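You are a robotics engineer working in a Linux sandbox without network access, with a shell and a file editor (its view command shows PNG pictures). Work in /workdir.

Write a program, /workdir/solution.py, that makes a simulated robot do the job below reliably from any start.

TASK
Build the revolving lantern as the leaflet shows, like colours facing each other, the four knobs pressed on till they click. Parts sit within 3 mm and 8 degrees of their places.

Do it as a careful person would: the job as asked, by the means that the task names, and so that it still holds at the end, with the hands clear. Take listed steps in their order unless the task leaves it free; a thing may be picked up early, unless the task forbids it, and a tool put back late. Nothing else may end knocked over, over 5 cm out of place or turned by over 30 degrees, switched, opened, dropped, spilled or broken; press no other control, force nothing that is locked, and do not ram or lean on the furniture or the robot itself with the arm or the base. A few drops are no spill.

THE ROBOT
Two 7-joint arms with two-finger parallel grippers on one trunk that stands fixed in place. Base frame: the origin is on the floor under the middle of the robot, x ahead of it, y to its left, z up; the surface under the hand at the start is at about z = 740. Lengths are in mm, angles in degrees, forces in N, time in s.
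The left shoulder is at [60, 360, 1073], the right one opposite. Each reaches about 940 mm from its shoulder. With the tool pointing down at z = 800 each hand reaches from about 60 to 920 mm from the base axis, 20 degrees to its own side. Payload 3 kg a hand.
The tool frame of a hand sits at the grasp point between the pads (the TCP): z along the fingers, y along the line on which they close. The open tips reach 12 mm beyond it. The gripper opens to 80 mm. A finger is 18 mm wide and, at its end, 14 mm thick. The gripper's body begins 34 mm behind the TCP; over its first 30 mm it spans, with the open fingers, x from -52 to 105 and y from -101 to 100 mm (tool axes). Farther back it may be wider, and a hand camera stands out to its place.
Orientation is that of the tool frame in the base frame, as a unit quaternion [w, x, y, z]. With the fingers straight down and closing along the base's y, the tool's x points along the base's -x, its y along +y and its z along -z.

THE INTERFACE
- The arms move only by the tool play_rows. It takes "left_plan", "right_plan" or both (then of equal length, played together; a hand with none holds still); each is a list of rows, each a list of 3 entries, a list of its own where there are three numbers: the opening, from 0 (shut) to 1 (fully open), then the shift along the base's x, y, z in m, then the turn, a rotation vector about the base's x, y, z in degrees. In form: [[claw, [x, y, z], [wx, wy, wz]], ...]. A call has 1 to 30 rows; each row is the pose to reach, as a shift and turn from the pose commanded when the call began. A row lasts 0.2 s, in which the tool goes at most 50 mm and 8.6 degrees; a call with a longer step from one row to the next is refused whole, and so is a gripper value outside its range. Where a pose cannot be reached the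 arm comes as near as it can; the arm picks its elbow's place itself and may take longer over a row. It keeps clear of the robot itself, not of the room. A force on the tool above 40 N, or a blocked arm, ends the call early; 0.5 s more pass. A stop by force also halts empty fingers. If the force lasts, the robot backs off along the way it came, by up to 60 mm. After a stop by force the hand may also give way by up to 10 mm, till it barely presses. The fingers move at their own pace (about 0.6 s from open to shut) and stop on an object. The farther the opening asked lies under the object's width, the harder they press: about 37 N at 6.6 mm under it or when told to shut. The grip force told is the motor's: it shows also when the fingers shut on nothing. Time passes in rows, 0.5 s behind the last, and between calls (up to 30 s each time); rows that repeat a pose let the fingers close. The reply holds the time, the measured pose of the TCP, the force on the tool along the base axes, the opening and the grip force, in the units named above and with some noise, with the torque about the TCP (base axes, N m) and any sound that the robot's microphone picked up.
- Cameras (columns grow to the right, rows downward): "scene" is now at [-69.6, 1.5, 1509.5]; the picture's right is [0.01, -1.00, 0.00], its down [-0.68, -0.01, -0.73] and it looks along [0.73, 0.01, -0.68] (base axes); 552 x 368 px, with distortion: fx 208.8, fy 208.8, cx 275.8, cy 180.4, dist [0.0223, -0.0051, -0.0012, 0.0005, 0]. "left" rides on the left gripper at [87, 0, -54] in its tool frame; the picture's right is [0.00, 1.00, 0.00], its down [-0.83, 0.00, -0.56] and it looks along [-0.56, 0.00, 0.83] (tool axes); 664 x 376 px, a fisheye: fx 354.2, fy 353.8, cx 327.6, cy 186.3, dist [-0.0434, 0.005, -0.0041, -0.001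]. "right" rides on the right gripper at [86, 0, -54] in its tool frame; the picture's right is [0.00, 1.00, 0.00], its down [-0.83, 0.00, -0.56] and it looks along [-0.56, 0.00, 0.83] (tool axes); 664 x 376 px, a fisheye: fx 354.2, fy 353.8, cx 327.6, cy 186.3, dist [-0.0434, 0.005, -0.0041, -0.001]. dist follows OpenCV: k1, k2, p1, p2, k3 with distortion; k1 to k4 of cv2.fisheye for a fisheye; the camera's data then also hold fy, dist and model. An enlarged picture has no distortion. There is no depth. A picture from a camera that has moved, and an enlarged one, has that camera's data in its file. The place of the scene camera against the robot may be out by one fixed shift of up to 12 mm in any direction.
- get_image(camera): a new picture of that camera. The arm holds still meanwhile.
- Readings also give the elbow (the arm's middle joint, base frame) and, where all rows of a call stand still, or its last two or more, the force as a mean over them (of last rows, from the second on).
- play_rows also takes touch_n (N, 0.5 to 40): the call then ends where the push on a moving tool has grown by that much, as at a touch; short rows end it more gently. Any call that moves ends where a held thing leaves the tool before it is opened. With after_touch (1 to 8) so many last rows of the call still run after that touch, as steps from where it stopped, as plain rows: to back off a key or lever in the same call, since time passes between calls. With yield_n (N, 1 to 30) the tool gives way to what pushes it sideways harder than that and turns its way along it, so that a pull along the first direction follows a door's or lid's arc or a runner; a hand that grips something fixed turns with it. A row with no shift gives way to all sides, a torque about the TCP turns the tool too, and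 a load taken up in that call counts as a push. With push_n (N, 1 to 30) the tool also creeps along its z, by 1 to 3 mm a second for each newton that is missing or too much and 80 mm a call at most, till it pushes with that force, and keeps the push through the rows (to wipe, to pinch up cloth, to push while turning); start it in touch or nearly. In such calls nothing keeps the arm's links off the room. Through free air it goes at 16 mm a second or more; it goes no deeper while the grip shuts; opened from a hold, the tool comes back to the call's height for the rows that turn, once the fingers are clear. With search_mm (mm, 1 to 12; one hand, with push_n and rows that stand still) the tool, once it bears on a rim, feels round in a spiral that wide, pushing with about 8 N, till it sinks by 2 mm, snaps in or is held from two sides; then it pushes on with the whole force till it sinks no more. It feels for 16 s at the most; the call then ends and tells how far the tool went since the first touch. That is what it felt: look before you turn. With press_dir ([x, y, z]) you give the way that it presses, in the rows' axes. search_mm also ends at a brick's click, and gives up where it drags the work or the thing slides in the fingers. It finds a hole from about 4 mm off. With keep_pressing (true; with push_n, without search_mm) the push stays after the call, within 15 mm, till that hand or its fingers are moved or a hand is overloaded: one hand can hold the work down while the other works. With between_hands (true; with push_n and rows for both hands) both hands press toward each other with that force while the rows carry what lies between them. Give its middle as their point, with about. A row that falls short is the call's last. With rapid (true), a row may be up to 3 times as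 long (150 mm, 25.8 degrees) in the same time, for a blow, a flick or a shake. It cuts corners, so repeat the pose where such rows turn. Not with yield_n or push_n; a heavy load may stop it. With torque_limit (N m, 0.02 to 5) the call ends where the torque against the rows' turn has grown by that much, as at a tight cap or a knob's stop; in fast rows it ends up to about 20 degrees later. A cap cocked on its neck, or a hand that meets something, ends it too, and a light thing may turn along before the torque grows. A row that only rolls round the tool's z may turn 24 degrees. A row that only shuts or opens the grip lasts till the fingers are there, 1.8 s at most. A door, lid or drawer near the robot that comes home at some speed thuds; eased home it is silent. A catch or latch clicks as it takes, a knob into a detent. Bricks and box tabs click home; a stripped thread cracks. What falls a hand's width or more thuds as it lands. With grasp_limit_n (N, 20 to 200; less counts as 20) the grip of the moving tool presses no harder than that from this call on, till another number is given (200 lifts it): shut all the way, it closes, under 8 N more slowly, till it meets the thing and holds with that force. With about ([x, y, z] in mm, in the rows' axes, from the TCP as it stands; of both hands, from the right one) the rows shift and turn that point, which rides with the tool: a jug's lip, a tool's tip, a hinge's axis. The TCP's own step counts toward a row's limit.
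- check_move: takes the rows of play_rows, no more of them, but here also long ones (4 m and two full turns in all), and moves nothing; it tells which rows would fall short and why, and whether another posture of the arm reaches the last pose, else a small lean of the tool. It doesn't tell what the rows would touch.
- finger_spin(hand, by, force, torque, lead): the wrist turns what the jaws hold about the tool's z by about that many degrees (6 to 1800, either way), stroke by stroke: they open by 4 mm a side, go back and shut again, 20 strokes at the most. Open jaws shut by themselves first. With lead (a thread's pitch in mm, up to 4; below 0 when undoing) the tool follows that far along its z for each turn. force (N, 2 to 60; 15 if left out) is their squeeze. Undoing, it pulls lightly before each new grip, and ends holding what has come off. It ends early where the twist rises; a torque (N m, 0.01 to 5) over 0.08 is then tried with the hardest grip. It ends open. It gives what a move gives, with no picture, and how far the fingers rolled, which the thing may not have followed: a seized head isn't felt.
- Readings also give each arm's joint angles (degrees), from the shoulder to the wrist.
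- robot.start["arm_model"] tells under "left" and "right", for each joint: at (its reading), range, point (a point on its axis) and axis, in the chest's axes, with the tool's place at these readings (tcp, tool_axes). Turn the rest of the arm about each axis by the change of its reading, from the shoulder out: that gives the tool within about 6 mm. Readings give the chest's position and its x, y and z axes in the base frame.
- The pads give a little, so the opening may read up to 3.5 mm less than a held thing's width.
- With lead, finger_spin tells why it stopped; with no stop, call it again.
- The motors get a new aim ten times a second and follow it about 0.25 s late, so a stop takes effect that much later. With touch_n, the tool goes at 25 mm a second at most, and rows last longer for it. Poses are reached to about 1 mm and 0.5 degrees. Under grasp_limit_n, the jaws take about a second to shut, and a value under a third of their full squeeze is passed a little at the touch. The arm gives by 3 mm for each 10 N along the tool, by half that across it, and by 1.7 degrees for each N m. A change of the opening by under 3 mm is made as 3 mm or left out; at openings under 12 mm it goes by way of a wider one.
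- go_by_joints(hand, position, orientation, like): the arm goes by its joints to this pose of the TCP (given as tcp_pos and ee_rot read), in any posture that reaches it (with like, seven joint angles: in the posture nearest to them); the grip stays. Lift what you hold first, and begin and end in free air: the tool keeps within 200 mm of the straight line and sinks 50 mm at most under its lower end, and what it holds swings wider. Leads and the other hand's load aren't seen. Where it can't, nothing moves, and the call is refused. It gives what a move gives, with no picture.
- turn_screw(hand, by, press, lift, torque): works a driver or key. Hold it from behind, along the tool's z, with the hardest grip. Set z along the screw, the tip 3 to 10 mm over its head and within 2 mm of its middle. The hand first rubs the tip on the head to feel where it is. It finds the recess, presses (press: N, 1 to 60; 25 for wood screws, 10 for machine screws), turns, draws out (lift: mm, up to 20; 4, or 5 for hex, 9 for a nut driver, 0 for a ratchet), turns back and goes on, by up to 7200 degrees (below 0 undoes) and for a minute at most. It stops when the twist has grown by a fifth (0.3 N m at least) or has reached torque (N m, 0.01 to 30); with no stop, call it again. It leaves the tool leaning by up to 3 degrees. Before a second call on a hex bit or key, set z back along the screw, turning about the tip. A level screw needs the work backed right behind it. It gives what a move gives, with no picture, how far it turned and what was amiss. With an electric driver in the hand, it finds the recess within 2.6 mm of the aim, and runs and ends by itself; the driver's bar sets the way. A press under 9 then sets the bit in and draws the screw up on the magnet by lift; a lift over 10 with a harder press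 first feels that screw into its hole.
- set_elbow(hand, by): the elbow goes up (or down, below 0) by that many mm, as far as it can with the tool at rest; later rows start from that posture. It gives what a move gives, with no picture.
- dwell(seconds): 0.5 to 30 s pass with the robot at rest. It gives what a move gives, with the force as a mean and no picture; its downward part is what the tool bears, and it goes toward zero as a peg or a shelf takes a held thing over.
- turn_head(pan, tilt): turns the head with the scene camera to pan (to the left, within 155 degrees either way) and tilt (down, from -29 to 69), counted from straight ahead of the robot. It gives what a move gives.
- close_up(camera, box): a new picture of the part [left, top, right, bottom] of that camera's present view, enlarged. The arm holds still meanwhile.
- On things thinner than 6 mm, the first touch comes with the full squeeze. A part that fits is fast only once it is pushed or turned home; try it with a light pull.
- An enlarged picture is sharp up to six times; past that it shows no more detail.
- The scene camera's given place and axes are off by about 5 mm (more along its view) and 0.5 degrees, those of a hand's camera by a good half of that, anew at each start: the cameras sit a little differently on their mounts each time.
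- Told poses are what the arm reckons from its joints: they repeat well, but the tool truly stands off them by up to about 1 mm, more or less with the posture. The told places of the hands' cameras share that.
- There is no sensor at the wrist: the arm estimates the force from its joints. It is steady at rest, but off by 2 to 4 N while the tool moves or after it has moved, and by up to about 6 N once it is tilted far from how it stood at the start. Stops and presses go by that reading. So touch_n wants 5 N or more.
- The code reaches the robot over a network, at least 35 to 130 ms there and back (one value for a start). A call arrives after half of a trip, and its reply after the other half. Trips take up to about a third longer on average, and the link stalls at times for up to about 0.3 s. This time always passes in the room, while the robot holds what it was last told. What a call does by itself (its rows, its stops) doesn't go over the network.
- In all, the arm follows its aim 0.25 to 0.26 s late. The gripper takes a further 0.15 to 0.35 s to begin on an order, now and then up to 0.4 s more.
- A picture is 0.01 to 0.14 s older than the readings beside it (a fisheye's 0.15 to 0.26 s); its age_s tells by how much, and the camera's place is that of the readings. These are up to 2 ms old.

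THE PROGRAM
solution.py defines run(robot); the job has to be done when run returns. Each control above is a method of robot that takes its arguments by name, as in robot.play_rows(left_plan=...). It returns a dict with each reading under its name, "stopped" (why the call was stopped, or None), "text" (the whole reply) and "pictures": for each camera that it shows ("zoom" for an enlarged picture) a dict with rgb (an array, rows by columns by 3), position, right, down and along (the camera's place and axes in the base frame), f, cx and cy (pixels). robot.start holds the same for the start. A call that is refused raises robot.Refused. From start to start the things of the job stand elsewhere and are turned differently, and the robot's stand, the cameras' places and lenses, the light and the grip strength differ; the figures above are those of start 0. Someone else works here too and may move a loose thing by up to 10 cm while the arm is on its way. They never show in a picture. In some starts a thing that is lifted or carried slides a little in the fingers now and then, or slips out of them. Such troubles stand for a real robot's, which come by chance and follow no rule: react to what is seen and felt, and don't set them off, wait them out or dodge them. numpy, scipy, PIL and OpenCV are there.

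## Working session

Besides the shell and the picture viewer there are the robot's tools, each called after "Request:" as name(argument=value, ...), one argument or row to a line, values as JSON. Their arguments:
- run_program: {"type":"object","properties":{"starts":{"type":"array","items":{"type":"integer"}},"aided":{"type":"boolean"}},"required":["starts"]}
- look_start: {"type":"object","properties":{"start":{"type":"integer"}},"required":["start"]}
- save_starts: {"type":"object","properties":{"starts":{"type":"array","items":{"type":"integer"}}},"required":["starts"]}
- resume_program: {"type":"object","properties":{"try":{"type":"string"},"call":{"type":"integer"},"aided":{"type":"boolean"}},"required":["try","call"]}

Start 0 reads:
time_s: 0.0
left_tcp_pos: [387.7, 623.3, 1047.6]
left_ee_rot: [0.0, 0.001, 1.0, 0.001]
left_force: [0.0, 0.0, 0.0]
left_wrist_torque: [0.0, 0.0, 0.0]
left_grip_width: 79.9
left_gripper_force: 0.0
left_joint angles: [-39.0, -20.5, 0.2, 144.1, 0.0, 56.4, -38.9]
left_elbow: [34.2, 338.8, 1398.3]
right_tcp_pos: [511.4, -279.0, 1063.9]
right_ee_rot: [-0.001, 0.002, 1.0, 0.002]
right_force: [0.0, 0.0, 0.0]
right_wrist_torque: [0.0, 0.0, 0.0]
right_grip_width: 79.9
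right_gripper_force: 0.0
right_joint angles: [5.4, -14.7, 4.5, 135.9, 1.5, 58.8, 9.2]
right_elbow: [58.1, -354.1, 1399.9]
chest position: [-0.1, 0.1, 1073.1]
chest axes: [[1.0, -0.0004, 0.0], [0.0004, 1.0, 0.0], [0.0, 0.0, 1.0]]
head pan, tilt: [0.9, 42.9]
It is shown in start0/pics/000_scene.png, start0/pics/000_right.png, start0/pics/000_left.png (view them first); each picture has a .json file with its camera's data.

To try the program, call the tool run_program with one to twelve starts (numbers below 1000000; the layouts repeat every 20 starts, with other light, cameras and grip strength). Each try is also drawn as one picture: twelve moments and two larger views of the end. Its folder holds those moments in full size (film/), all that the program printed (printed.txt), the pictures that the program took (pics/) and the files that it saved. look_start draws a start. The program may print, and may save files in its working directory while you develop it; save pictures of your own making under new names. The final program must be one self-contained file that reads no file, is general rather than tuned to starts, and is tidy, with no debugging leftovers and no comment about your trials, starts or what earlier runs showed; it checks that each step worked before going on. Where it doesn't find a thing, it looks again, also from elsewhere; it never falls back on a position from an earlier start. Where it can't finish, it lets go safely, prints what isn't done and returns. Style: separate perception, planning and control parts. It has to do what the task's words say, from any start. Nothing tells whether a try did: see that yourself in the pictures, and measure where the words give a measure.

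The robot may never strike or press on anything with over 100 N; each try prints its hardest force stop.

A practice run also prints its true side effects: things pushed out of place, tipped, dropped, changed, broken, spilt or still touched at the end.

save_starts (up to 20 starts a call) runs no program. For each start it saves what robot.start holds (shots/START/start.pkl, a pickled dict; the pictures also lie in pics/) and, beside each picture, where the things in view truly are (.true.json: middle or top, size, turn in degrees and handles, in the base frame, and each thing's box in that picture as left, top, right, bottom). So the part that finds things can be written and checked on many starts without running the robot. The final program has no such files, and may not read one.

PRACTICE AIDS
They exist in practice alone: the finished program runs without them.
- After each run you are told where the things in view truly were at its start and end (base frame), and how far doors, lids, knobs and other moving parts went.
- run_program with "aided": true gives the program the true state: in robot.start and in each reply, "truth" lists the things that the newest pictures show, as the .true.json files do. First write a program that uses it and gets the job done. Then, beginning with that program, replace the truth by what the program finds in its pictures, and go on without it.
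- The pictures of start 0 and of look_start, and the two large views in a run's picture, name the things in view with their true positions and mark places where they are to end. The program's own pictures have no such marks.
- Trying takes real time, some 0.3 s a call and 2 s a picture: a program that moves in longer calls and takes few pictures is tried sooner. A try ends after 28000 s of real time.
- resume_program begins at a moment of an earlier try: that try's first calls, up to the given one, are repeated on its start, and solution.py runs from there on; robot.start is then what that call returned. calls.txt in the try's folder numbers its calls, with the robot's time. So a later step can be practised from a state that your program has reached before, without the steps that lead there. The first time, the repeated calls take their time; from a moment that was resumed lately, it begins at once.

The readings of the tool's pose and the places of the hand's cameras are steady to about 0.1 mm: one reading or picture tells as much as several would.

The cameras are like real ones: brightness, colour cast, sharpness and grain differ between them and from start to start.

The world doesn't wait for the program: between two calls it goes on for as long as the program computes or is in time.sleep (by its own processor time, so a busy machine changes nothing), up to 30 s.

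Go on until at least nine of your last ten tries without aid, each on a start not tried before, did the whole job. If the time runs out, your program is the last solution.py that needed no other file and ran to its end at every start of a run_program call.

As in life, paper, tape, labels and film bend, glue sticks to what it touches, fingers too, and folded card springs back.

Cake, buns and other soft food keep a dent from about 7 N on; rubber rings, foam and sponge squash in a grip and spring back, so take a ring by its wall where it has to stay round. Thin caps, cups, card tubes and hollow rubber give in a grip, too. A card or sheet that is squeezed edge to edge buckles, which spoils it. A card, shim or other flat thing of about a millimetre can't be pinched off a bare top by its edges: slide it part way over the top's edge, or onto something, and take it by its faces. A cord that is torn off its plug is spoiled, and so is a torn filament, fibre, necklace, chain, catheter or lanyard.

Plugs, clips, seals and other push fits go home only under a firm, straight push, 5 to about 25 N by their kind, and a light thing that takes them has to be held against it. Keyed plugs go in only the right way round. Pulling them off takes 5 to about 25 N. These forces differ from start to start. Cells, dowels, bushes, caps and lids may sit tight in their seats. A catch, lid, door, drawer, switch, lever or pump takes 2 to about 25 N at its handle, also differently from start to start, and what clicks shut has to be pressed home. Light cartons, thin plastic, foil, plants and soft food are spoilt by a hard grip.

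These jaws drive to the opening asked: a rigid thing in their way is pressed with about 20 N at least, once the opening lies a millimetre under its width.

```bash
cd /workdir; ls -laR . | head -50; cat start0/pics/*.json; nproc; free -g; python3 -V; pip list 2>/dev/null
```

```text
.:
total 16
drwxr-xr-x  4 agent agent 4096 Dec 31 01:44 .
drwxr-xr-x 22 root  root  4096 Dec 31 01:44 ..
drwxr-xr-x  2 agent agent 4096 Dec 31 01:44 pics
drwxr-xr-x  3 agent agent 4096 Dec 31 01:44 start0

./pics:
total 8
drwxr-xr-x 2 agent agent 4096 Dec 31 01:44 .
drwxr-xr-x 4 agent agent 4096 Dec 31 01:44 ..

./start0:
total 12
drwxr-xr-x 3 agent agent 4096 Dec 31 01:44 .
drwxr-xr-x 4 agent agent 4096 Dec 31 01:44 ..
drwxr-xr-x 2 agent agent 4096 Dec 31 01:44 pics

./start0/pics:
total 968
drwxr-xr-x 2 agent agent   4096 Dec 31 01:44 .
drwxr-xr-x 3 agent agent   4096 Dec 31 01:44 ..
-rw-r--r-- 1 agent agent    265 Jan  1  1970 000_left.json
-rw-r--r-- 1 agent agent 338197 Jan  1  1970 000_left.png
-rw-r--r-- 1 agent agent    270 Jan  1  1970 000_right.json
-rw-r--r-- 1 agent agent 306056 Jan  1  1970 000_right.png
-rw-r--r-- 1 agent agent    270 Jan  1  1970 000_scene.json
-rw-r--r-- 1 agent agent 321156 Jan  1  1970 000_scene.png
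{"position": [299.6, 623.4, 1102.0], "right": [0.0011, 1.0, 0.002], "down": [0.826, -0.0021, 0.5637], "along": [0.5637, 0.001, -0.826], "f": 354.2, "cx": 327.6, "cy": 186.3, "fy": 353.8, "dist": [-0.0434, 0.005, -0.0041, -0.001], "model": "fisheye", "age_s": 0.173}{"position": [424.6, -278.5, 1118.9], "right": [0.0044, 1.0, 0.0034], "down": [0.8269, -0.0055, 0.5623], "along": [0.5623, 0.0003, -0.8269], "f": 354.2, "cx": 327.6, "cy": 186.3, "fy": 353.8, "dist": [-0.0434, 0.005, -0.0041, -0.001], "model": "fisheye", "age_s": 0.181}{"position": [-69.6, 1.5, 1509.5], "right": [0.0148, -0.9999, 0.0], "down": [-0.6801, -0.01, -0.733], "along": [0.7329, 0.0108, -0.6802], "f": 208.8, "cx": 275.8, "cy": 180.4, "fy": 208.8, "dist": [0.0223, -0.0051, -0.0012, 0.0005, 0], "model": "radial", "age_s": 0.043}2
               total        used        free      shared  buff/cache   available
Mem:               3           0           3           0           0           3
Swap:              0           0           0
Python 3.13.15
```

View /workdir/start0/pics/000_scene.png

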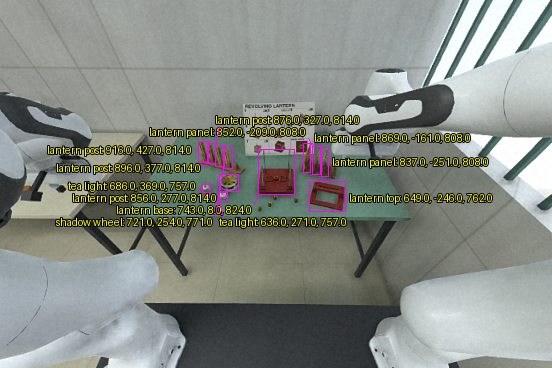

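View /workdir/start0/pics/000_right.png

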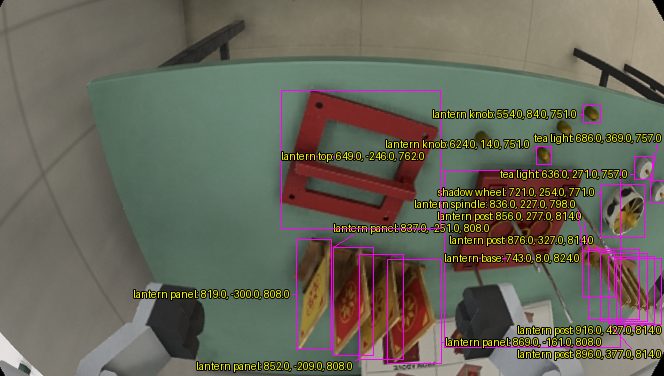

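View /workdir/start0/pics/000_left.png

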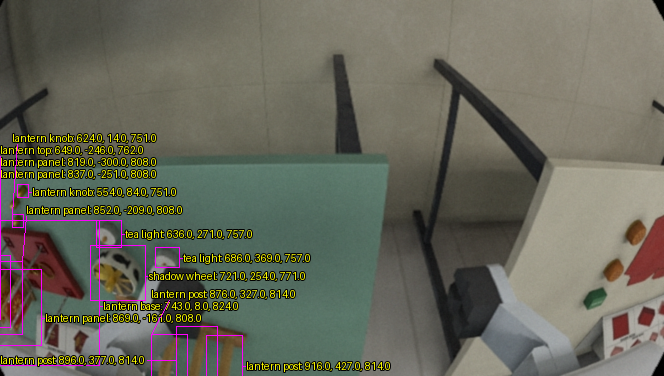

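Request:
save_starts(
  starts=[0,1,2,3,4,5,6,7,8,9,10,11,12,13,14,15,16,17,18,19],
)

```text
shots/0: start.pkl, pics/000_scene.true.json, pics/000_right.true.json, pics/000_left.true.json
shots/1: start.pkl, pics/000_scene.true.json, pics/000_right.true.json, pics/000_left.true.json
shots/2: start.pkl, pics/000_scene.true.json, pics/000_right.true.json, pics/000_left.true.json
shots/3: start.pkl, pics/000_scene.true.json, pics/000_right.true.json, pics/000_left.true.json
shots/4: start.pkl, pics/000_scene.true.json, pics/000_right.true.json, pics/000_left.true.json
shots/5: start.pkl, pics/000_scene.true.json, pics/000_right.true.json, pics/000_left.true.json
shots/6: start.pkl, pics/000_scene.true.json, pics/000_right.true.json, pics/000_left.true.json
shots/7: start.pkl, pics/000_scene.true.json, pics/000_right.true.json, pics/000_left.true.json
shots/8: start.pkl, pics/000_scene.true.json, pics/000_right.true.json, pics/000_left.true.json
shots/9: start.pkl, pics/000_scene.true.json, pics/000_right.true.json, pics/000_left.true.json
shots/10: start.pkl, pics/000_scene.true.json, pics/000_right.true.json, pics/000_left.true.json
shots/11: start.pkl, pics/000_scene.true.json, pics/000_right.true.json, pics/000_left.true.json
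shots/12: start.pkl, pics/000_scene.true.json, pics/000_right.true.json, pics/000_left.true.json
shots/13: start.pkl, pics/000_scene.true.json, pics/000_right.true.json, pics/000_left.true.json
shots/14: start.pkl, pics/000_scene.true.json, pics/000_right.true.json, pics/000_left.true.json
shots/15: start.pkl, pics/000_scene.true.json, pics/000_right.true.json, pics/000_left.true.json
shots/16: start.pkl, pics/000_scene.true.json, pics/000_right.true.json, pics/000_left.true.json
shots/17: start.pkl, pics/000_scene.true.json, pics/000_right.true.json, pics/000_left.true.json
shots/18: start.pkl, pics/000_scene.true.json, pics/000_right.true.json, pics/000_left.true.json
shots/19: start.pkl, pics/000_scene.true.json, pics/000_right.true.json, pics/000_left.true.json
```

```bash
cd /workdir; python3 -c "
import numpy, scipy, cv2, PIL
print(numpy.__version__, scipy.__version__, cv2.__version__, PIL.__version__)
try:
    import matplotlib; print(matplotlib.__version__)
except Exception as e: print(e)
"; ls shots shots/0 shots/0/pics; cat shots/0/pics/*scene*.true.json
```

```text
2.3.5 1.16.1 4.12.0 12.3.0
No module named 'matplotlib'
shots:
0
1
10
11
12
13
14
15
16
17
18
19
2
3
4
5
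6
7
8
9

shots/0:
pics
start.pkl

shots/0/pics:
000_left.json
000_left.png
000_left.true.json
000_right.json
000_right.png
000_right.true.json
000_scene.json
000_scene.png
000_scene.true.json
{"time_s": 0.0, "things": [{"name": "lantern base", "centre": [743.0, 8.0, 824.0], "size": [180.0, 180.0, 167.0], "yaw": -90.0, "tilt": 0, "foot_top_z": [740.0, 907.0], "box": [258, 149, 294, 194]}, {"name": "lantern post", "centre": [916.0, 427.0, 814.0], "size": [20.0, 20.0, 124.0], "yaw": -112.0, "tilt": 0, "foot_top_z": [752.0, 876.0], "box": [198, 141, 208, 162]}, {"name": "lantern panel", "centre": [869.0, -161.0, 808.0], "size": [116.0, 3.0, 116.0], "yaw": -20.0, "tilt": 2, "foot_top_z": [750.0, 867.0], "box": [303, 143, 310, 172]}, {"name": "lantern post", "centre": [896.0, 377.0, 814.0], "size": [20.0, 20.0, 124.0], "yaw": -112.0, "tilt": 0, "foot_top_z": [752.0, 876.0], "box": [207, 143, 215, 163]}, {"name": "lantern panel", "centre": [852.0, -209.0, 808.0], "size": [116.0, 3.0, 116.0], "yaw": -20.0, "tilt": 2, "foot_top_z": [750.0, 867.0], "box": [312, 146, 320, 174]}, {"name": "lantern post", "centre": [876.0, 327.0, 814.0], "size": [20.0, 20.0, 124.0], "yaw": -112.0, "tilt": 0, "foot_top_z": [752.0, 876.0], "box": [215, 145, 224, 166]}, {"name": "lantern panel", "centre": [837.0, -251.0, 808.0], "size": [116.0, 3.0, 116.0], "yaw": -20.0, "tilt": 2, "foot_top_z": [750.0, 867.0], "box": [321, 147, 328, 176]}, {"name": "lantern post", "centre": [856.0, 277.0, 814.0], "size": [20.0, 20.0, 124.0], "yaw": -112.0, "tilt": 0, "foot_top_z": [752.0, 876.0], "box": [223, 147, 232, 168]}, {"name": "lantern panel", "centre": [819.0, -300.0, 808.0], "size": [116.0, 3.0, 116.0], "yaw": -20.0, "tilt": 2, "foot_top_z": [750.0, 867.0]}, {"name": "tea light", "centre": [636.0, 271.0, 757.0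], "size": [36.0, 36.0, 34.0], "yaw": -93.0, "tilt": 0, "foot_top_z": [740.0, 774.0], "box": [219, 192, 227, 200]}, {"name": "tea light", "centre": [686.0, 369.0, 757.0], "size": [36.0, 36.0, 34.0], "yaw": -106.0, "tilt": 0, "foot_top_z": [740.0, 774.0], "box": [202, 184, 210, 192]}, {"name": "lantern spindle", "centre": [836.0, 227.0, 798.0], "size": [14.0, 14.0, 93.0], "yaw": -112.0, "tilt": 0, "foot_top_z": [752.0, 845.0]}, {"name": "shadow wheel", "centre": [721.0, 254.0, 771.0], "size": [87.0, 85.0, 62.0], "yaw": -94.0, "tilt": 0, "foot_top_z": [740.0, 802.0], "box": [219, 174, 238, 191]}, {"name": "lantern top", "centre": [649.0, -246.0, 762.0], "size": [156.0, 156.0, 44.0], "yaw": -106.0, "tilt": 0, "foot_top_z": [740.0, 784.0], "box": [309, 181, 345, 211]}, {"name": "lantern knob", "centre": [554.0, 84.0, 751.0], "size": [17.0, 17.0, 23.0], "yaw": -127.0, "tilt": 0, "foot_top_z": [740.0, 763.0]}, {"name": "lantern knob", "centre": [624.0, 14.0, 751.0], "size": [17.0, 17.0, 23.0], "yaw": -101.0, "tilt": 0, "foot_top_z": [740.0, 763.0]}]}
```

```bash
cd /workdir; cat > show_truth.py <<'E'
import json,sys,glob
for s in range(20):
    seen={}
    for f in glob.glob(f'shots/{s}/pics/*.true.json'):
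        for t in json.load(open(f))['things']:
            seen[(t['name'],tuple(t['centre']))]=t
    print('---',s)
    for k in sorted(seen):
        t=seen[k]
        print('  ',t['name'],t['centre'],t['size'],t['yaw'],t['tilt'],{a:b for a,b in t.items() if a not in('name','centre','size','yaw','tilt','foot_top_z','box')} or '')
E
python3 show_truth.py | head -130; python3 -c "
import pickle
d=pickle.load(open('shots/0/start.pkl','rb'))
for k,v in d.items():
    if k!='pictures': print(k,v)
    else:
        for c,p in v.items(): print(c,{a:(b if a!='rgb' else b.shape) for a,b in p.items()})
"
```

```text
--- 0
   lantern base [743.0, 8.0, 824.0] [180.0, 180.0, 167.0] -90.0 0 
   lantern knob [554.0, 84.0, 751.0] [17.0, 17.0, 23.0] -127.0 0 
   lantern knob [624.0, 14.0, 751.0] [17.0, 17.0, 23.0] -101.0 0 
   lantern panel [819.0, -300.0, 808.0] [116.0, 3.0, 116.0] -20.0 2 
   lantern panel [837.0, -251.0, 808.0] [116.0, 3.0, 116.0] -20.0 2 
   lantern panel [852.0, -209.0, 808.0] [116.0, 3.0, 116.0] -20.0 2 
   lantern panel [869.0, -161.0, 808.0] [116.0, 3.0, 116.0] -20.0 2 
   lantern post [856.0, 277.0, 814.0] [20.0, 20.0, 124.0] -112.0 0 
   lantern post [876.0, 327.0, 814.0] [20.0, 20.0, 124.0] -112.0 0 
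   lantern post [896.0, 377.0, 814.0] [20.0, 20.0, 124.0] -112.0 0 
   lantern post [916.0, 427.0, 814.0] [20.0, 20.0, 124.0] -112.0 0 
   lantern spindle [836.0, 227.0, 798.0] [14.0, 14.0, 93.0] -112.0 0 
   lantern top [649.0, -246.0, 762.0] [156.0, 156.0, 44.0] -106.0 0 
   shadow wheel [721.0, 254.0, 771.0] [87.0, 85.0, 62.0] -94.0 0 
   tea light [636.0, 271.0, 757.0] [36.0, 36.0, 34.0] -93.0 0 
   tea light [686.0, 369.0, 757.0] [36.0, 36.0, 34.0] -106.0 0 
--- 1
   lantern base [721.0, 43.0, 824.0] [180.0, 180.0, 167.0] -85.0 0 
   lantern knob [563.0, 157.0, 751.0] [17.0, 17.0, 23.0] -97.0 0 
   lantern knob [576.0, 84.0, 751.0] [17.0, 17.0, 23.0] -80.0 0 
   lantern panel [800.0, -326.0, 808.0] [116.0, 3.0, 116.0] -30.0 2 
   lantern panel [826.0, -282.0, 808.0] [116.0, 3.0, 116.0] -30.0 2 
   lantern panel [848.0, -243.0, 808.0] [116.0, 3.0, 116.0] -30.0 2 
   lantern panel [874.0, -198.0, 808.0] [116.0, 3.0, 116.0] -30.0 2 
   lantern post [851.0, 455.0, 814.0] [20.0, 20.0, 124.0] -84.0 0 
   lantern post [857.0, 401.0, 814.0] [20.0, 20.0, 124.0] -84.0 0 
   lantern post [863.0, 347.0, 814.0] [20.0, 20.0, 124.0] -84.0 0 
   lantern post [869.0, 294.0, 814.0] [20.0, 20.0, 124.0] -84.0 0 
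   lantern spindle [875.0, 240.0, 798.0] [14.0, 14.0, 93.0] -84.0 0 
   lantern top [644.0, -218.0, 762.0] [156.0, 156.0, 44.0] -97.0 0 
   shadow wheel [721.0, 248.0, 771.0] [87.0, 85.0, 62.0] -99.0 0 
   tea light [619.0, 293.0, 757.0] [36.0, 36.0, 34.0] -83.0 0 
   tea light [631.0, 203.0, 757.0] [36.0, 36.0, 34.0] -89.0 0 
--- 2
   lantern base [741.0, 18.0, 824.0] [180.0, 180.0, 167.0] -112.0 0 
   lantern knob [575.0, 122.0, 751.0] [17.0, 17.0, 23.0] -78.0 0 
   lantern knob [625.0, 202.0, 751.0] [17.0, 17.0, 23.0] -103.0 0 
   lantern panel [831.0, -318.0, 808.0] [116.0, 3.0, 116.0] -12.0 2 
   lantern panel [842.0, -268.0, 808.0] [116.0, 3.0, 116.0] -12.0 2 
   lantern panel [851.0, -224.0, 808.0] [116.0, 3.0, 116.0] -12.0 2 
   lantern panel [862.0, -174.0, 808.0] [116.0, 3.0, 116.0] -12.0 2 
   lantern post [840.0, 472.0, 814.0] [20.0, 20.0, 124.0] -75.0 0 
   lantern post [855.0, 420.0, 814.0] [20.0, 20.0, 124.0] -75.0 0 
   lantern post [869.0, 368.0, 814.0] [20.0, 20.0, 124.0] -75.0 0 
   lantern post [883.0, 316.0, 814.0] [20.0, 20.0, 124.0] -75.0 0 
   lantern spindle [897.0, 264.0, 798.0] [14.0, 14.0, 93.0] -75.0 0 
   lantern top [643.0, -249.0, 762.0] [156.0, 156.0, 44.0] -109.0 0 
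   shadow wheel [718.0, 282.0, 771.0] [87.0, 85.0, 62.0] -83.0 0 
   tea light [573.0, 186.0, 757.0] [36.0, 36.0, 34.0] -112.0 0 
   tea light [615.0, 296.0, 757.0] [36.0, 36.0, 34.0] -113.0 0 
--- 3
   lantern base [765.0, 55.0, 824.0] [180.0, 180.0, 167.0] -81.0 0 
   lantern knob [559.0, 83.0, 751.0] [17.0, 17.0, 23.0] -113.0 0 
   lantern knob [616.0, 117.0, 751.0] [17.0, 17.0, 23.0] -86.0 0 
   lantern panel [847.0, -249.0, 808.0] [116.0, 3.0, 116.0] -17.0 2 
   lantern panel [862.0, -199.0, 808.0] [116.0, 3.0, 116.0] -17.0 2 
   lantern panel [875.0, -157.0, 808.0] [116.0, 3.0, 116.0] -17.0 2 
   lantern panel [889.0, -107.0, 808.0] [116.0, 3.0, 116.0] -17.0 2 
   lantern post [823.0, 474.0, 814.0] [20.0, 20.0, 124.0] -88.0 0 
   lantern post [825.0, 420.0, 814.0] [20.0, 20.0, 124.0] -88.0 0 
   lantern post [827.0, 366.0, 814.0] [20.0, 20.0, 124.0] -88.0 0 
   lantern post [829.0, 312.0, 814.0] [20.0, 20.0, 124.0] -88.0 0 
   lantern spindle [831.0, 258.0, 798.0] [14.0, 14.0, 93.0] -88.0 0 
   lantern top [658.0, -213.0, 762.0] [156.0, 156.0, 44.0] -83.0 0 
   shadow wheel [709.0, 227.0, 771.0] [87.0, 85.0, 62.0] -75.0 0 
   tea light [610.0, 184.0, 757.0] [36.0, 36.0, 34.0] -98.0 0 
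   tea light [645.0, 329.0, 757.0] [36.0, 36.0, 34.0] -74.0 0 
--- 4
   lantern base [787.0, 81.0, 824.0] [180.0, 180.0, 167.0] -93.0 0 
   lantern knob [602.0, 137.0, 751.0] [17.0, 17.0, 23.0] -97.0 0 
   lantern knob [661.0, 102.0, 751.0] [17.0, 17.0, 23.0] -117.0 0 
   lantern panel [818.0, -283.0, 808.0] [116.0, 3.0, 116.0] -12.0 2 
   lantern panel [828.0, -232.0, 808.0] [116.0, 3.0, 116.0] -12.0 2 
   lantern panel [837.0, -189.0, 808.0] [116.0, 3.0, 116.0] -12.0 2 
   lantern panel [848.0, -138.0, 808.0] [116.0, 3.0, 116.0] -12.0 2 
   lantern post [837.0, 295.0, 814.0] [20.0, 20.0, 124.0] -102.0 0 
   lantern post [849.0, 348.0, 814.0] [20.0, 20.0, 124.0] -102.0 0 
   lantern post [860.0, 401.0, 814.0] [20.0, 20.0, 124.0] -102.0 0 
   lantern post [872.0, 454.0, 814.0] [20.0, 20.0, 124.0] -102.0 0 
   lantern spindle [826.0, 243.0, 798.0] [14.0, 14.0, 93.0] -102.0 0 
   lantern top [659.0, -161.0, 762.0] [156.0, 156.0, 44.0] -100.0 0 
   shadow wheel [715.0, 292.0, 771.0] [87.0, 85.0, 62.0] -77.0 0 
   tea light [578.0, 361.0, 757.0] [36.0, 36.0, 34.0] -89.0 0 
   tea light [596.0, 274.0, 757.0] [36.0, 36.0, 34.0] -99.0 0 
--- 5
   lantern base [793.0, 68.0, 824.0] [180.0, 180.0, 167.0] -76.0 0 
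   lantern knob [559.0, 143.0, 751.0] [17.0, 17.0, 23.0] -102.0 0 
   lantern knob [596.0, 145.0, 751.0] [17.0, 17.0, 23.0] -88.0 0 
   lantern panel [810.0, -106.0, 808.0] [116.0, 3.0, 116.0] 31.0 2 
   lantern panel [836.0, -150.0, 808.0] [116.0, 3.0, 116.0] 31.0 2 
   lantern panel [859.0, -189.0, 808.0] [116.0, 3.0, 116.0] 31.0 2 
   lantern panel [885.0, -233.0, 808.0] [116.0, 3.0, 116.0] 31.0 2 
   lantern post [821.0, 469.0, 814.0] [20.0, 20.0, 124.0] -76.0 0 
   lantern post [834.0, 416.0, 814.0] [20.0, 20.0, 124.0] -76.0 0 
   lantern post [847.0, 364.0, 814.0] [20.0, 20.0, 124.0] -76.0 0 
   lantern post [861.0, 312.0, 814.0] [20.0, 20.0, 124.0] -76.0 0 
   lantern spindle [874.0, 260.0, 798.0] [14.0, 14.0, 93.0] -76.0 0 
   lantern top [638.0, -197.0, 762.0] [156.0, 156.0, 44.0] -103.0 0 
   shadow wheel [721.0, 299.0, 771.0] [87.0, 85.0, 62.0] -87.0 0 
   tea light [610.0, 269.0, 757.0] [36.0, 36.0, 34.0] -129.0 0 
   tea light [613.0, 379.0, 757.0] [36.0, 36.0, 34.0] -70.0 0 
--- 6
   lantern base [721.0, 20.0, 824.0] [180.0, 180.0, 167.0] -99.0 0 
   lantern knob [603.0, 182.0, 751.0] [17.0, 17.0, 23.0] -69.0 0 
   lantern knob [681.0, 155.0, 751.0] [17.0, 17.0, 23.0] -76.0 0 
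   lantern panel [815.0, -183.0, 808.0] [116.0, 3.0, 116.0] 19.0 2 
   lantern panel [832.0, -232.0, 808.0] [116.0, 3.0, 116.0] 19.0 2 
   lantern panel [846.0, -274.0, 808.0] [116.0, 3.0, 116.0] 19.0 2 
   lantern panel [863.0, -322.0, 808.0] [116.0, 3.0, 116.0] 19.0 2 
   lantern post [846.0, 456.0, 814.0] [20.0, 20.0, 124.0] -84.0 0 
   lantern post [852.0, 402.0, 814.0] [20.0, 20.0, 124.0] -84.0 0 
   lantern post [857.0, 349.0, 814.0] [20.0, 20.0, 124.0] -84.0 0 
   lantern post [863.0, 295.0, 814.0] [20.0, 20.0, 124.0] -84.0 0 
   lantern spindle [869.0, 241.0, 798.0] [14.0, 14.0, 93.0] -84.0 0 
   lantern top [632.0, -233.0, 762.0] [156.0, 156.0, 44.0] -102.0 0 
   shadow wheel [745.0, 264.0, 771.0] [87.0, 85.0, 62.0] -105.0 0 
   tea light [601.0, 255.0, 757.0] [36.0, 36.0, 34.0] -101.0 0 
   tea light [640.0, 379.0, 757.0] [36.0, 36.0, 34.0] -63.0 0 
--- 7
   lantern base [741.0, 77.0, 824.0] [180.0, 180.0, 167.0] -81.0 0 
   lantern knob [563.0, 127.0, 751.0] [17.0, 17.0, 23.0] -120.0 0 
   lantern knob [609.0, 180.0, 751.0] [17.0, 17.0, 23.0] -67.0 0 
   lantern panel [827.0, -159.0, 808.0] [116.0, 3.0, 116.0] 4.0 2 
   lantern panel [832.0, -210.0, 808.0] [116.0, 3.0, 116.0] 4.0 2 
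   lantern panel [835.0, -255.0, 808.0] [116.0, 3.0, 116.0] 4.0 2 
   lantern panel [839.0, -306.0, 808.0] [116.0, 3.0, 116.0] 4.0 2 
   lantern post [824.0, 459.0, 814.0] [20.0, 20.0, 124.0] -84.0 0 
   lantern post [829.0, 405.0, 814.0] [20.0, 20.0, 124.0] -84.0 0 
   lantern post [834.0, 352.0, 814.0] [20.0, 20.0, 124.0] -84.0 0 
stopped None
text time_s: 0.0
left_tcp_pos: [387.7, 623.3, 1047.6]
left_ee_rot: [0.0, 0.001, 1.0, 0.001]
left_force: [0.0, 0.0, 0.0]
left_wrist_torque: [0.0, 0.0, 0.0]
left_grip_width: 79.9
left_gripper_force: 0.0
left_joint angles: [-39.0, -20.5, 0.2, 144.1, 0.0, 56.4, -38.9]
left_elbow: [34.2, 338.8, 1398.3]
right_tcp_pos: [511.4, -279.0, 1063.9]
right_ee_rot: [-0.001, 0.002, 1.0, 0.002]
right_force: [0.0, 0.0, 0.0]
right_wrist_torque: [0.0, 0.0, 0.0]
right_grip_width: 79.9
right_gripper_force: 0.0
right_joint angles: [5.4, -14.7, 4.5, 135.9, 1.5, 58.8, 9.2]
right_elbow: [58.1, -354.1, 1399.9]
chest position: [-0.1, 0.1, 1073.1]
chest axes: [[1.0, -0.0004, 0.0], [0.0004, 1.0, 0.0], [0.0, 0.0, 1.0]]
head pan, tilt: [0.9, 42.9]
time_s 0.0
left_tcp_pos [387.7, 623.3, 1047.6]
left_ee_rot [0.0, 0.001, 1.0, 0.001]
left_force [0.0, 0.0, 0.0]
left_wrist_torque [0.0, 0.0, 0.0]
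left_grip_width 79.9
left_gripper_force 0.0
left_joint angles [-39.0, -20.5, 0.2, 144.1, 0.0, 56.4, -38.9]
left_elbow [34.2, 338.8, 1398.3]
right_tcp_pos [511.4, -279.0, 1063.9]
right_ee_rot [-0.001, 0.002, 1.0, 0.002]
right_force [0.0, 0.0, 0.0]
right_wrist_torque [0.0, 0.0, 0.0]
right_grip_width 79.9
right_gripper_force 0.0
right_joint angles [5.4, -14.7, 4.5, 135.9, 1.5, 58.8, 9.2]
right_elbow [58.1, -354.1, 1399.9]
chest position [-0.1, 0.1, 1073.1]
chest axes [[1.0, -0.0004, 0.0], [0.0004, 1.0, 0.0], [0.0, 0.0, 1.0]]
head pan, tilt [0.9, 42.9]
scene {'position': array([-6.9600e+01,  1.5000e+00,  1.5095e+03]), 'right': array([ 0.0148, -0.9999,  0.    ]), 'down': array([-0.6801, -0.01  , -0.733 ]), 'along': array([ 0.7329,  0.0108, -0.6802]), 'f': 208.8, 'cx': 275.8, 'cy': 180.4, 'fy': 208.8, 'dist': array([ 0.0223, -0.0051, -0.0012,  0.0005,  0.    ]), 'model': 'radial', 'age_s': 0.043, 'rgb': (368, 552, 3)}
right {'position': array([ 424.6, -278.5, 1118.9]), 'right': array([0.0044, 1.    , 0.0034]), 'down': array([ 0.8269, -0.0055,  0.5623]), 'along': array([ 5.623e-01,  3.000e-04, -8.269e-01]), 'f': 354.2, 'cx': 327.6, 'cy': 186.3, 'fy': 353.8, 'dist': array([-0.0434,  0.005 , -0.0041, -0.001 ]), 'model': 'fisheye', 'age_s': 0.181, 'rgb': (376, 664, 3)}
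left {'position': array([ 299.6,  623.4, 1102. ]), 'right': array([0.0011, 1.    , 0.002 ]), 'down': array([ 0.826 , -0.0021,  0.5637]), 'along': array([ 0.5637,  0.001 , -0.826 ]), 'f': 354.2, 'cx': 327.6, 'cy': 186.3, 'fy': 353.8, 'dist': array([-0.0434,  0.005 , -0.0041, -0.001 ]), 'model': 'fisheye', 'age_s': 0.173, 'rgb': (376, 664, 3)}
arm_model {'left': {'at': [-39.03, -20.55, 0.21, 144.1, 0.04, 56.37, -38.88], 'range': [[-164.0, 164.0], [-99.0, 99.0], [-164.0, 164.0], [6.0, 174.0], [-164.0, 164.0], [-33.0, 179.0], [-209.0, 119.0]], 'point': [[60.0, 360.0, 0.0], [60.0, 360.0, 0.0], [-26.2, 290.2, 295.9], [34.0, 338.6, 324.9], [318.7, 568.0, 181.3], [318.7, 568.0, 181.3], [387.3, 623.3, 74.5]], 'axis': [[0.0, 0.0, -1.0], [-0.6297, 0.7769, 0.0], [0.2726, 0.221, -0.9364], [-0.627, 0.779, 0.0013], [-0.6487, -0.5231, 0.5528], [-0.6273, 0.7788, 0.0007], [-0.0006, -0.0014, 1.0]], 'slides': [False, False, False, False, False, False, False], 'tcp': [387.4, 623.5, -25.5], 'tool_axes': [[-1.0, 0.0005, -0.0006], [0.0005, 1.0, 0.0014], [0.0006, 0.0014, -1.0]]}, 'right': {'at': [5.43, -14.72, 4.5, 135.92, 1.54, 58.79, 9.18], 'range': [[-164.0, 164.0], [-99.0, 99.0], [-164.0, 164.0], [6.0, 174.0], [-164.0, 164.0], [-33.0, 179.0], [-209.0, 119.0]], 'point': [[60.0, -360.0, 0.0], [60.0, -360.0, 0.0], [-20.0, -367.6, 305.6], [58.6, -353.6, 326.5], [424.8, -293.1, 198.0], [424.8, -293.1, 198.0], [511.6, -279.1, 90.9]], 'axis': [[0.0, 0.0, 1.0], [-0.0946, 0.9955, 0.0], [-0.253, -0.024, 0.9672], [-0.1699, 0.9853, -0.02], [0.8444, 0.1351, -0.5185], [-0.1562, 0.9877, 0.003], [-0.0009, 0.0029, -1.0]], 'slides': [False, False, False, False, False, False, False], 'tcp': [511.5, -278.8, -9.1], 'tool_axes': [[-1.0, 0.0035, 0.0009], [0.0035, 1.0, 0.0029], [-0.0009, 0.0029, -1.0]]}}
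```

```bash
cd /workdir; cat > solution.py <<'E'
def run(robot):
    r=robot.close_up(camera='scene',box=[235,95,325,160])
    print(r['text'])
    print({k:v for k,v in r['pictures']['zoom'].items() if k!='rgb'}, r['pictures']['zoom']['rgb'].shape)
    r=robot.close_up(camera='scene',box=[185,120,365,240])
    r=robot.close_up(camera='scene',box=[185,130,275,215])
    r=robot.close_up(camera='scene',box=[240,140,310,215])
    r=robot.close_up(camera='scene',box=[285,135,365,215])
    r=robot.close_up(camera='right',box=[270,80,460,240])
    r=robot.close_up(camera='right',box=[430,150,600,300])
    r=robot.close_up(camera='right',box=[280,225,460,370])
    r=robot.close_up(camera='left',box=[70,210,200,310])
    print(r['text'])
E
```

```text
(no output)
```

Request:
run_program(
  starts=[0],
  aided=true,
)

```text
start 0: the program ran to its end; ended at 1 s after 9 calls; force stops 0; side effects: none; picture: runs/002_start0/film.png
truly, at the start (base frame, mm): lantern base middle [743.0, 8.0, 824.0], turned -90.0 degrees; lantern post middle [916.0, 427.0, 814.0], turned -112.0 degrees; lantern panel middle [869.0, -161.0, 808.0], turned -20.0 degrees; lantern post middle [896.0, 377.0, 814.0], turned -112.0 degrees; lantern panel middle [852.0, -209.0, 808.0], turned -20.0 degrees; lantern post middle [876.0, 327.0, 814.0], turned -112.0 degrees; lantern panel middle [837.0, -251.0, 808.0], turned -20.0 degrees; lantern post middle [856.0, 277.0, 814.0], turned -112.0 degrees; lantern panel middle [819.0, -300.0, 808.0], turned -20.0 degrees; tea light middle [636.0, 271.0, 757.0], turned -93.0 degrees; tea light middle [686.0, 369.0, 757.0], turned -106.0 degrees; lantern spindle middle [836.0, 227.0, 798.0], turned -112.0 degrees; shadow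 wheel middle [721.0, 254.0, 771.0], turned -94.0 degrees; lantern top middle [649.0, -246.0, 762.0], turned -106.0 degrees; lantern knob middle [554.0, 84.0, 751.0], turned -127.0 degrees; lantern knob middle [624.0, 14.0, 751.0], turned -101.0 degrees
truly, at the end (base frame, mm): lantern base middle [743.0, 8.0, 824.0], turned -90.0 degrees; lantern post middle [916.0, 427.0, 814.0], turned -112.0 degrees; lantern panel middle [869.0, -161.0, 808.0], turned -20.0 degrees; lantern post middle [896.0, 377.0, 814.0], turned -112.0 degrees; lantern panel middle [852.0, -209.0, 808.0], turned -20.0 degrees; lantern post middle [876.0, 327.0, 814.0], turned -112.0 degrees; lantern panel middle [837.0, -251.0, 808.0], turned -20.0 degrees; lantern post middle [856.0, 277.0, 814.0], turned -112.0 degrees; lantern panel middle [819.0, -300.0, 808.0], turned -20.0 degrees; tea light middle [636.0, 271.0, 757.0], turned -93.0 degrees; tea light middle [686.0, 369.0, 757.0], turned -106.0 degrees; lantern spindle middle [836.0, 227.0, 798.0], turned -112.0 degrees; shadow wheel middle [721.0, 254.0, 771.0], turned -94.0 degrees; lantern top middle [649.0, -246.0, 762.0], turned -106.0 degrees; lantern knob middle [554.0, 84.0, 751.0], turned -127.0 degrees; lantern knob middle [624.0, 14.0, 751.0], turned -101.0 degrees
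5.76 times; it has an f, cx and cy of its own
{'position': array([-6.9600e+01,  1.5000e+00,  1.5095e+03]), 'right': array([ 0.0151, -0.9999,  0.    ]), 'down': array([-0.6801, -0.0102, -0.733 ]), 'along': array([ 0.7329,  0.011 , -0.6802]), 'f': 1202.1, 'cx': 251.8, 'cy': 489.2, 'age_s': 0.016} (372, 552, 3)
3.08 times; it has an f, cx and cy of its own
```

```bash
cd /workdir; ls -R runs/002_start0 | head -80; cat runs/002_start0/calls.txt; cat runs/002_start0/printed.txt
```

```text
runs/002_start0:
calls.txt
film
film.png
pics
printed.txt
solution.py

runs/002_start0/film:
00_0s.png
01_0s.png
02_0s.png
03_0s.png
04_0s.png
05_0s.png
06_1s.png
07_1s.png
08_1s.png
09_1s.png
10_1s.png
11_1s.png

runs/002_start0/pics:
000_left.json
000_left.png
000_right.json
000_right.png
000_scene.json
000_scene.png
001_zoom.json
001_zoom.png
002_zoom.json
002_zoom.png
003_zoom.json
003_zoom.png
004_zoom.json
004_zoom.png
005_zoom.json
005_zoom.png
006_zoom.json
006_zoom.png
007_zoom.json
007_zoom.png
008_zoom.json
008_zoom.png
009_zoom.json
009_zoom.png
1 0.0 s close_up
2 0.1 s close_up
3 0.2 s close_up
4 0.2 s close_up
5 0.3 s close_up
6 0.4 s close_up
7 0.4 s close_up
8 0.5 s close_up
9 0.6 s close_up
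5.76 times; it has an f, cx and cy of its own
{'position': array([-6.9600e+01,  1.5000e+00,  1.5095e+03]), 'right': array([ 0.0151, -0.9999,  0.    ]), 'down': array([-0.6801, -0.0102, -0.733 ]), 'along': array([ 0.7329,  0.011 , -0.6802]), 'f': 1202.1, 'cx': 251.8, 'cy': 489.2, 'age_s': 0.016} (372, 552, 3)
3.08 times; it has an f, cx and cy of its own
```

View /workdir/runs/002_start0/film.png

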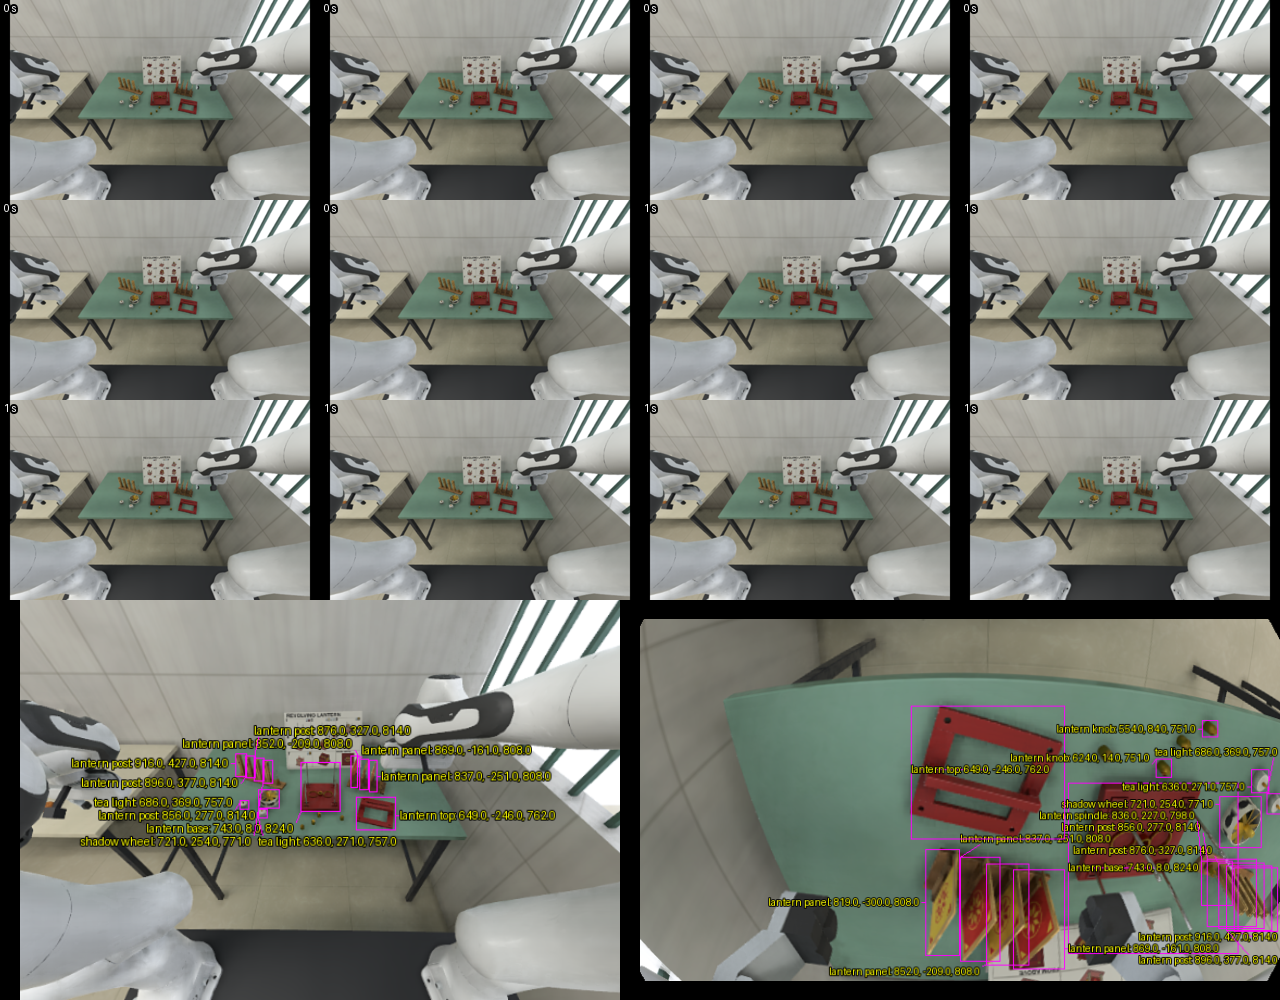

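View /workdir/runs/002_start0/pics/001_zoom.png

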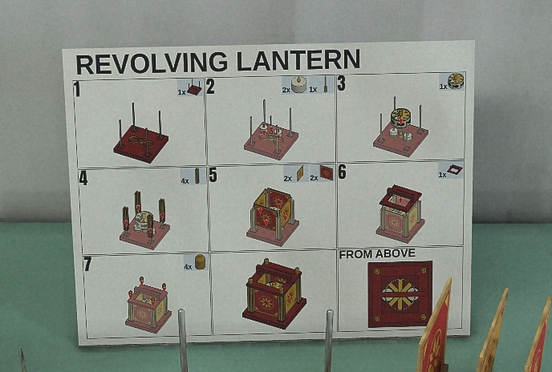

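```bash
cd /workdir; cat > mont.py <<'E'
import sys
from PIL import Image, ImageDraw
def mont(files,out,cols=2,scale=1.0):
    ims=[Image.open(f).convert('RGB') for f in files]
    if scale!=1: ims=[i.resize((int(i.width*scale),int(i.height*scale)),Image.LANCZOS) for i in ims]
    w=max(i.width for i in ims);h=max(i.height for i in ims)
    rows=(len(ims)+cols-1)//cols
    M=Image.new('RGB',(w*cols,h*rows))
    for k,i in enumerate(ims):
        M.paste(i,((k%cols)*w,(k//cols)*h))
        ImageDraw.Draw(M).text(((k%cols)*w+3,(k//cols)*h+3),files[k].split('/')[-1],fill=(255,255,0))
    M.save(out)
if __name__=='__main__':
    mont(sys.argv[4:],sys.argv[1],int(sys.argv[2]),float(sys.argv[3]))
E
P=runs/002_start0/pics; python3 mont.py /tmp/m1.png 2 1 $P/00[2-5]_zoom.png;  python3 mont.py /tmp/m2.png 2 1 $P/00[6-9]_zoom.png
```

```text
(no output)
```

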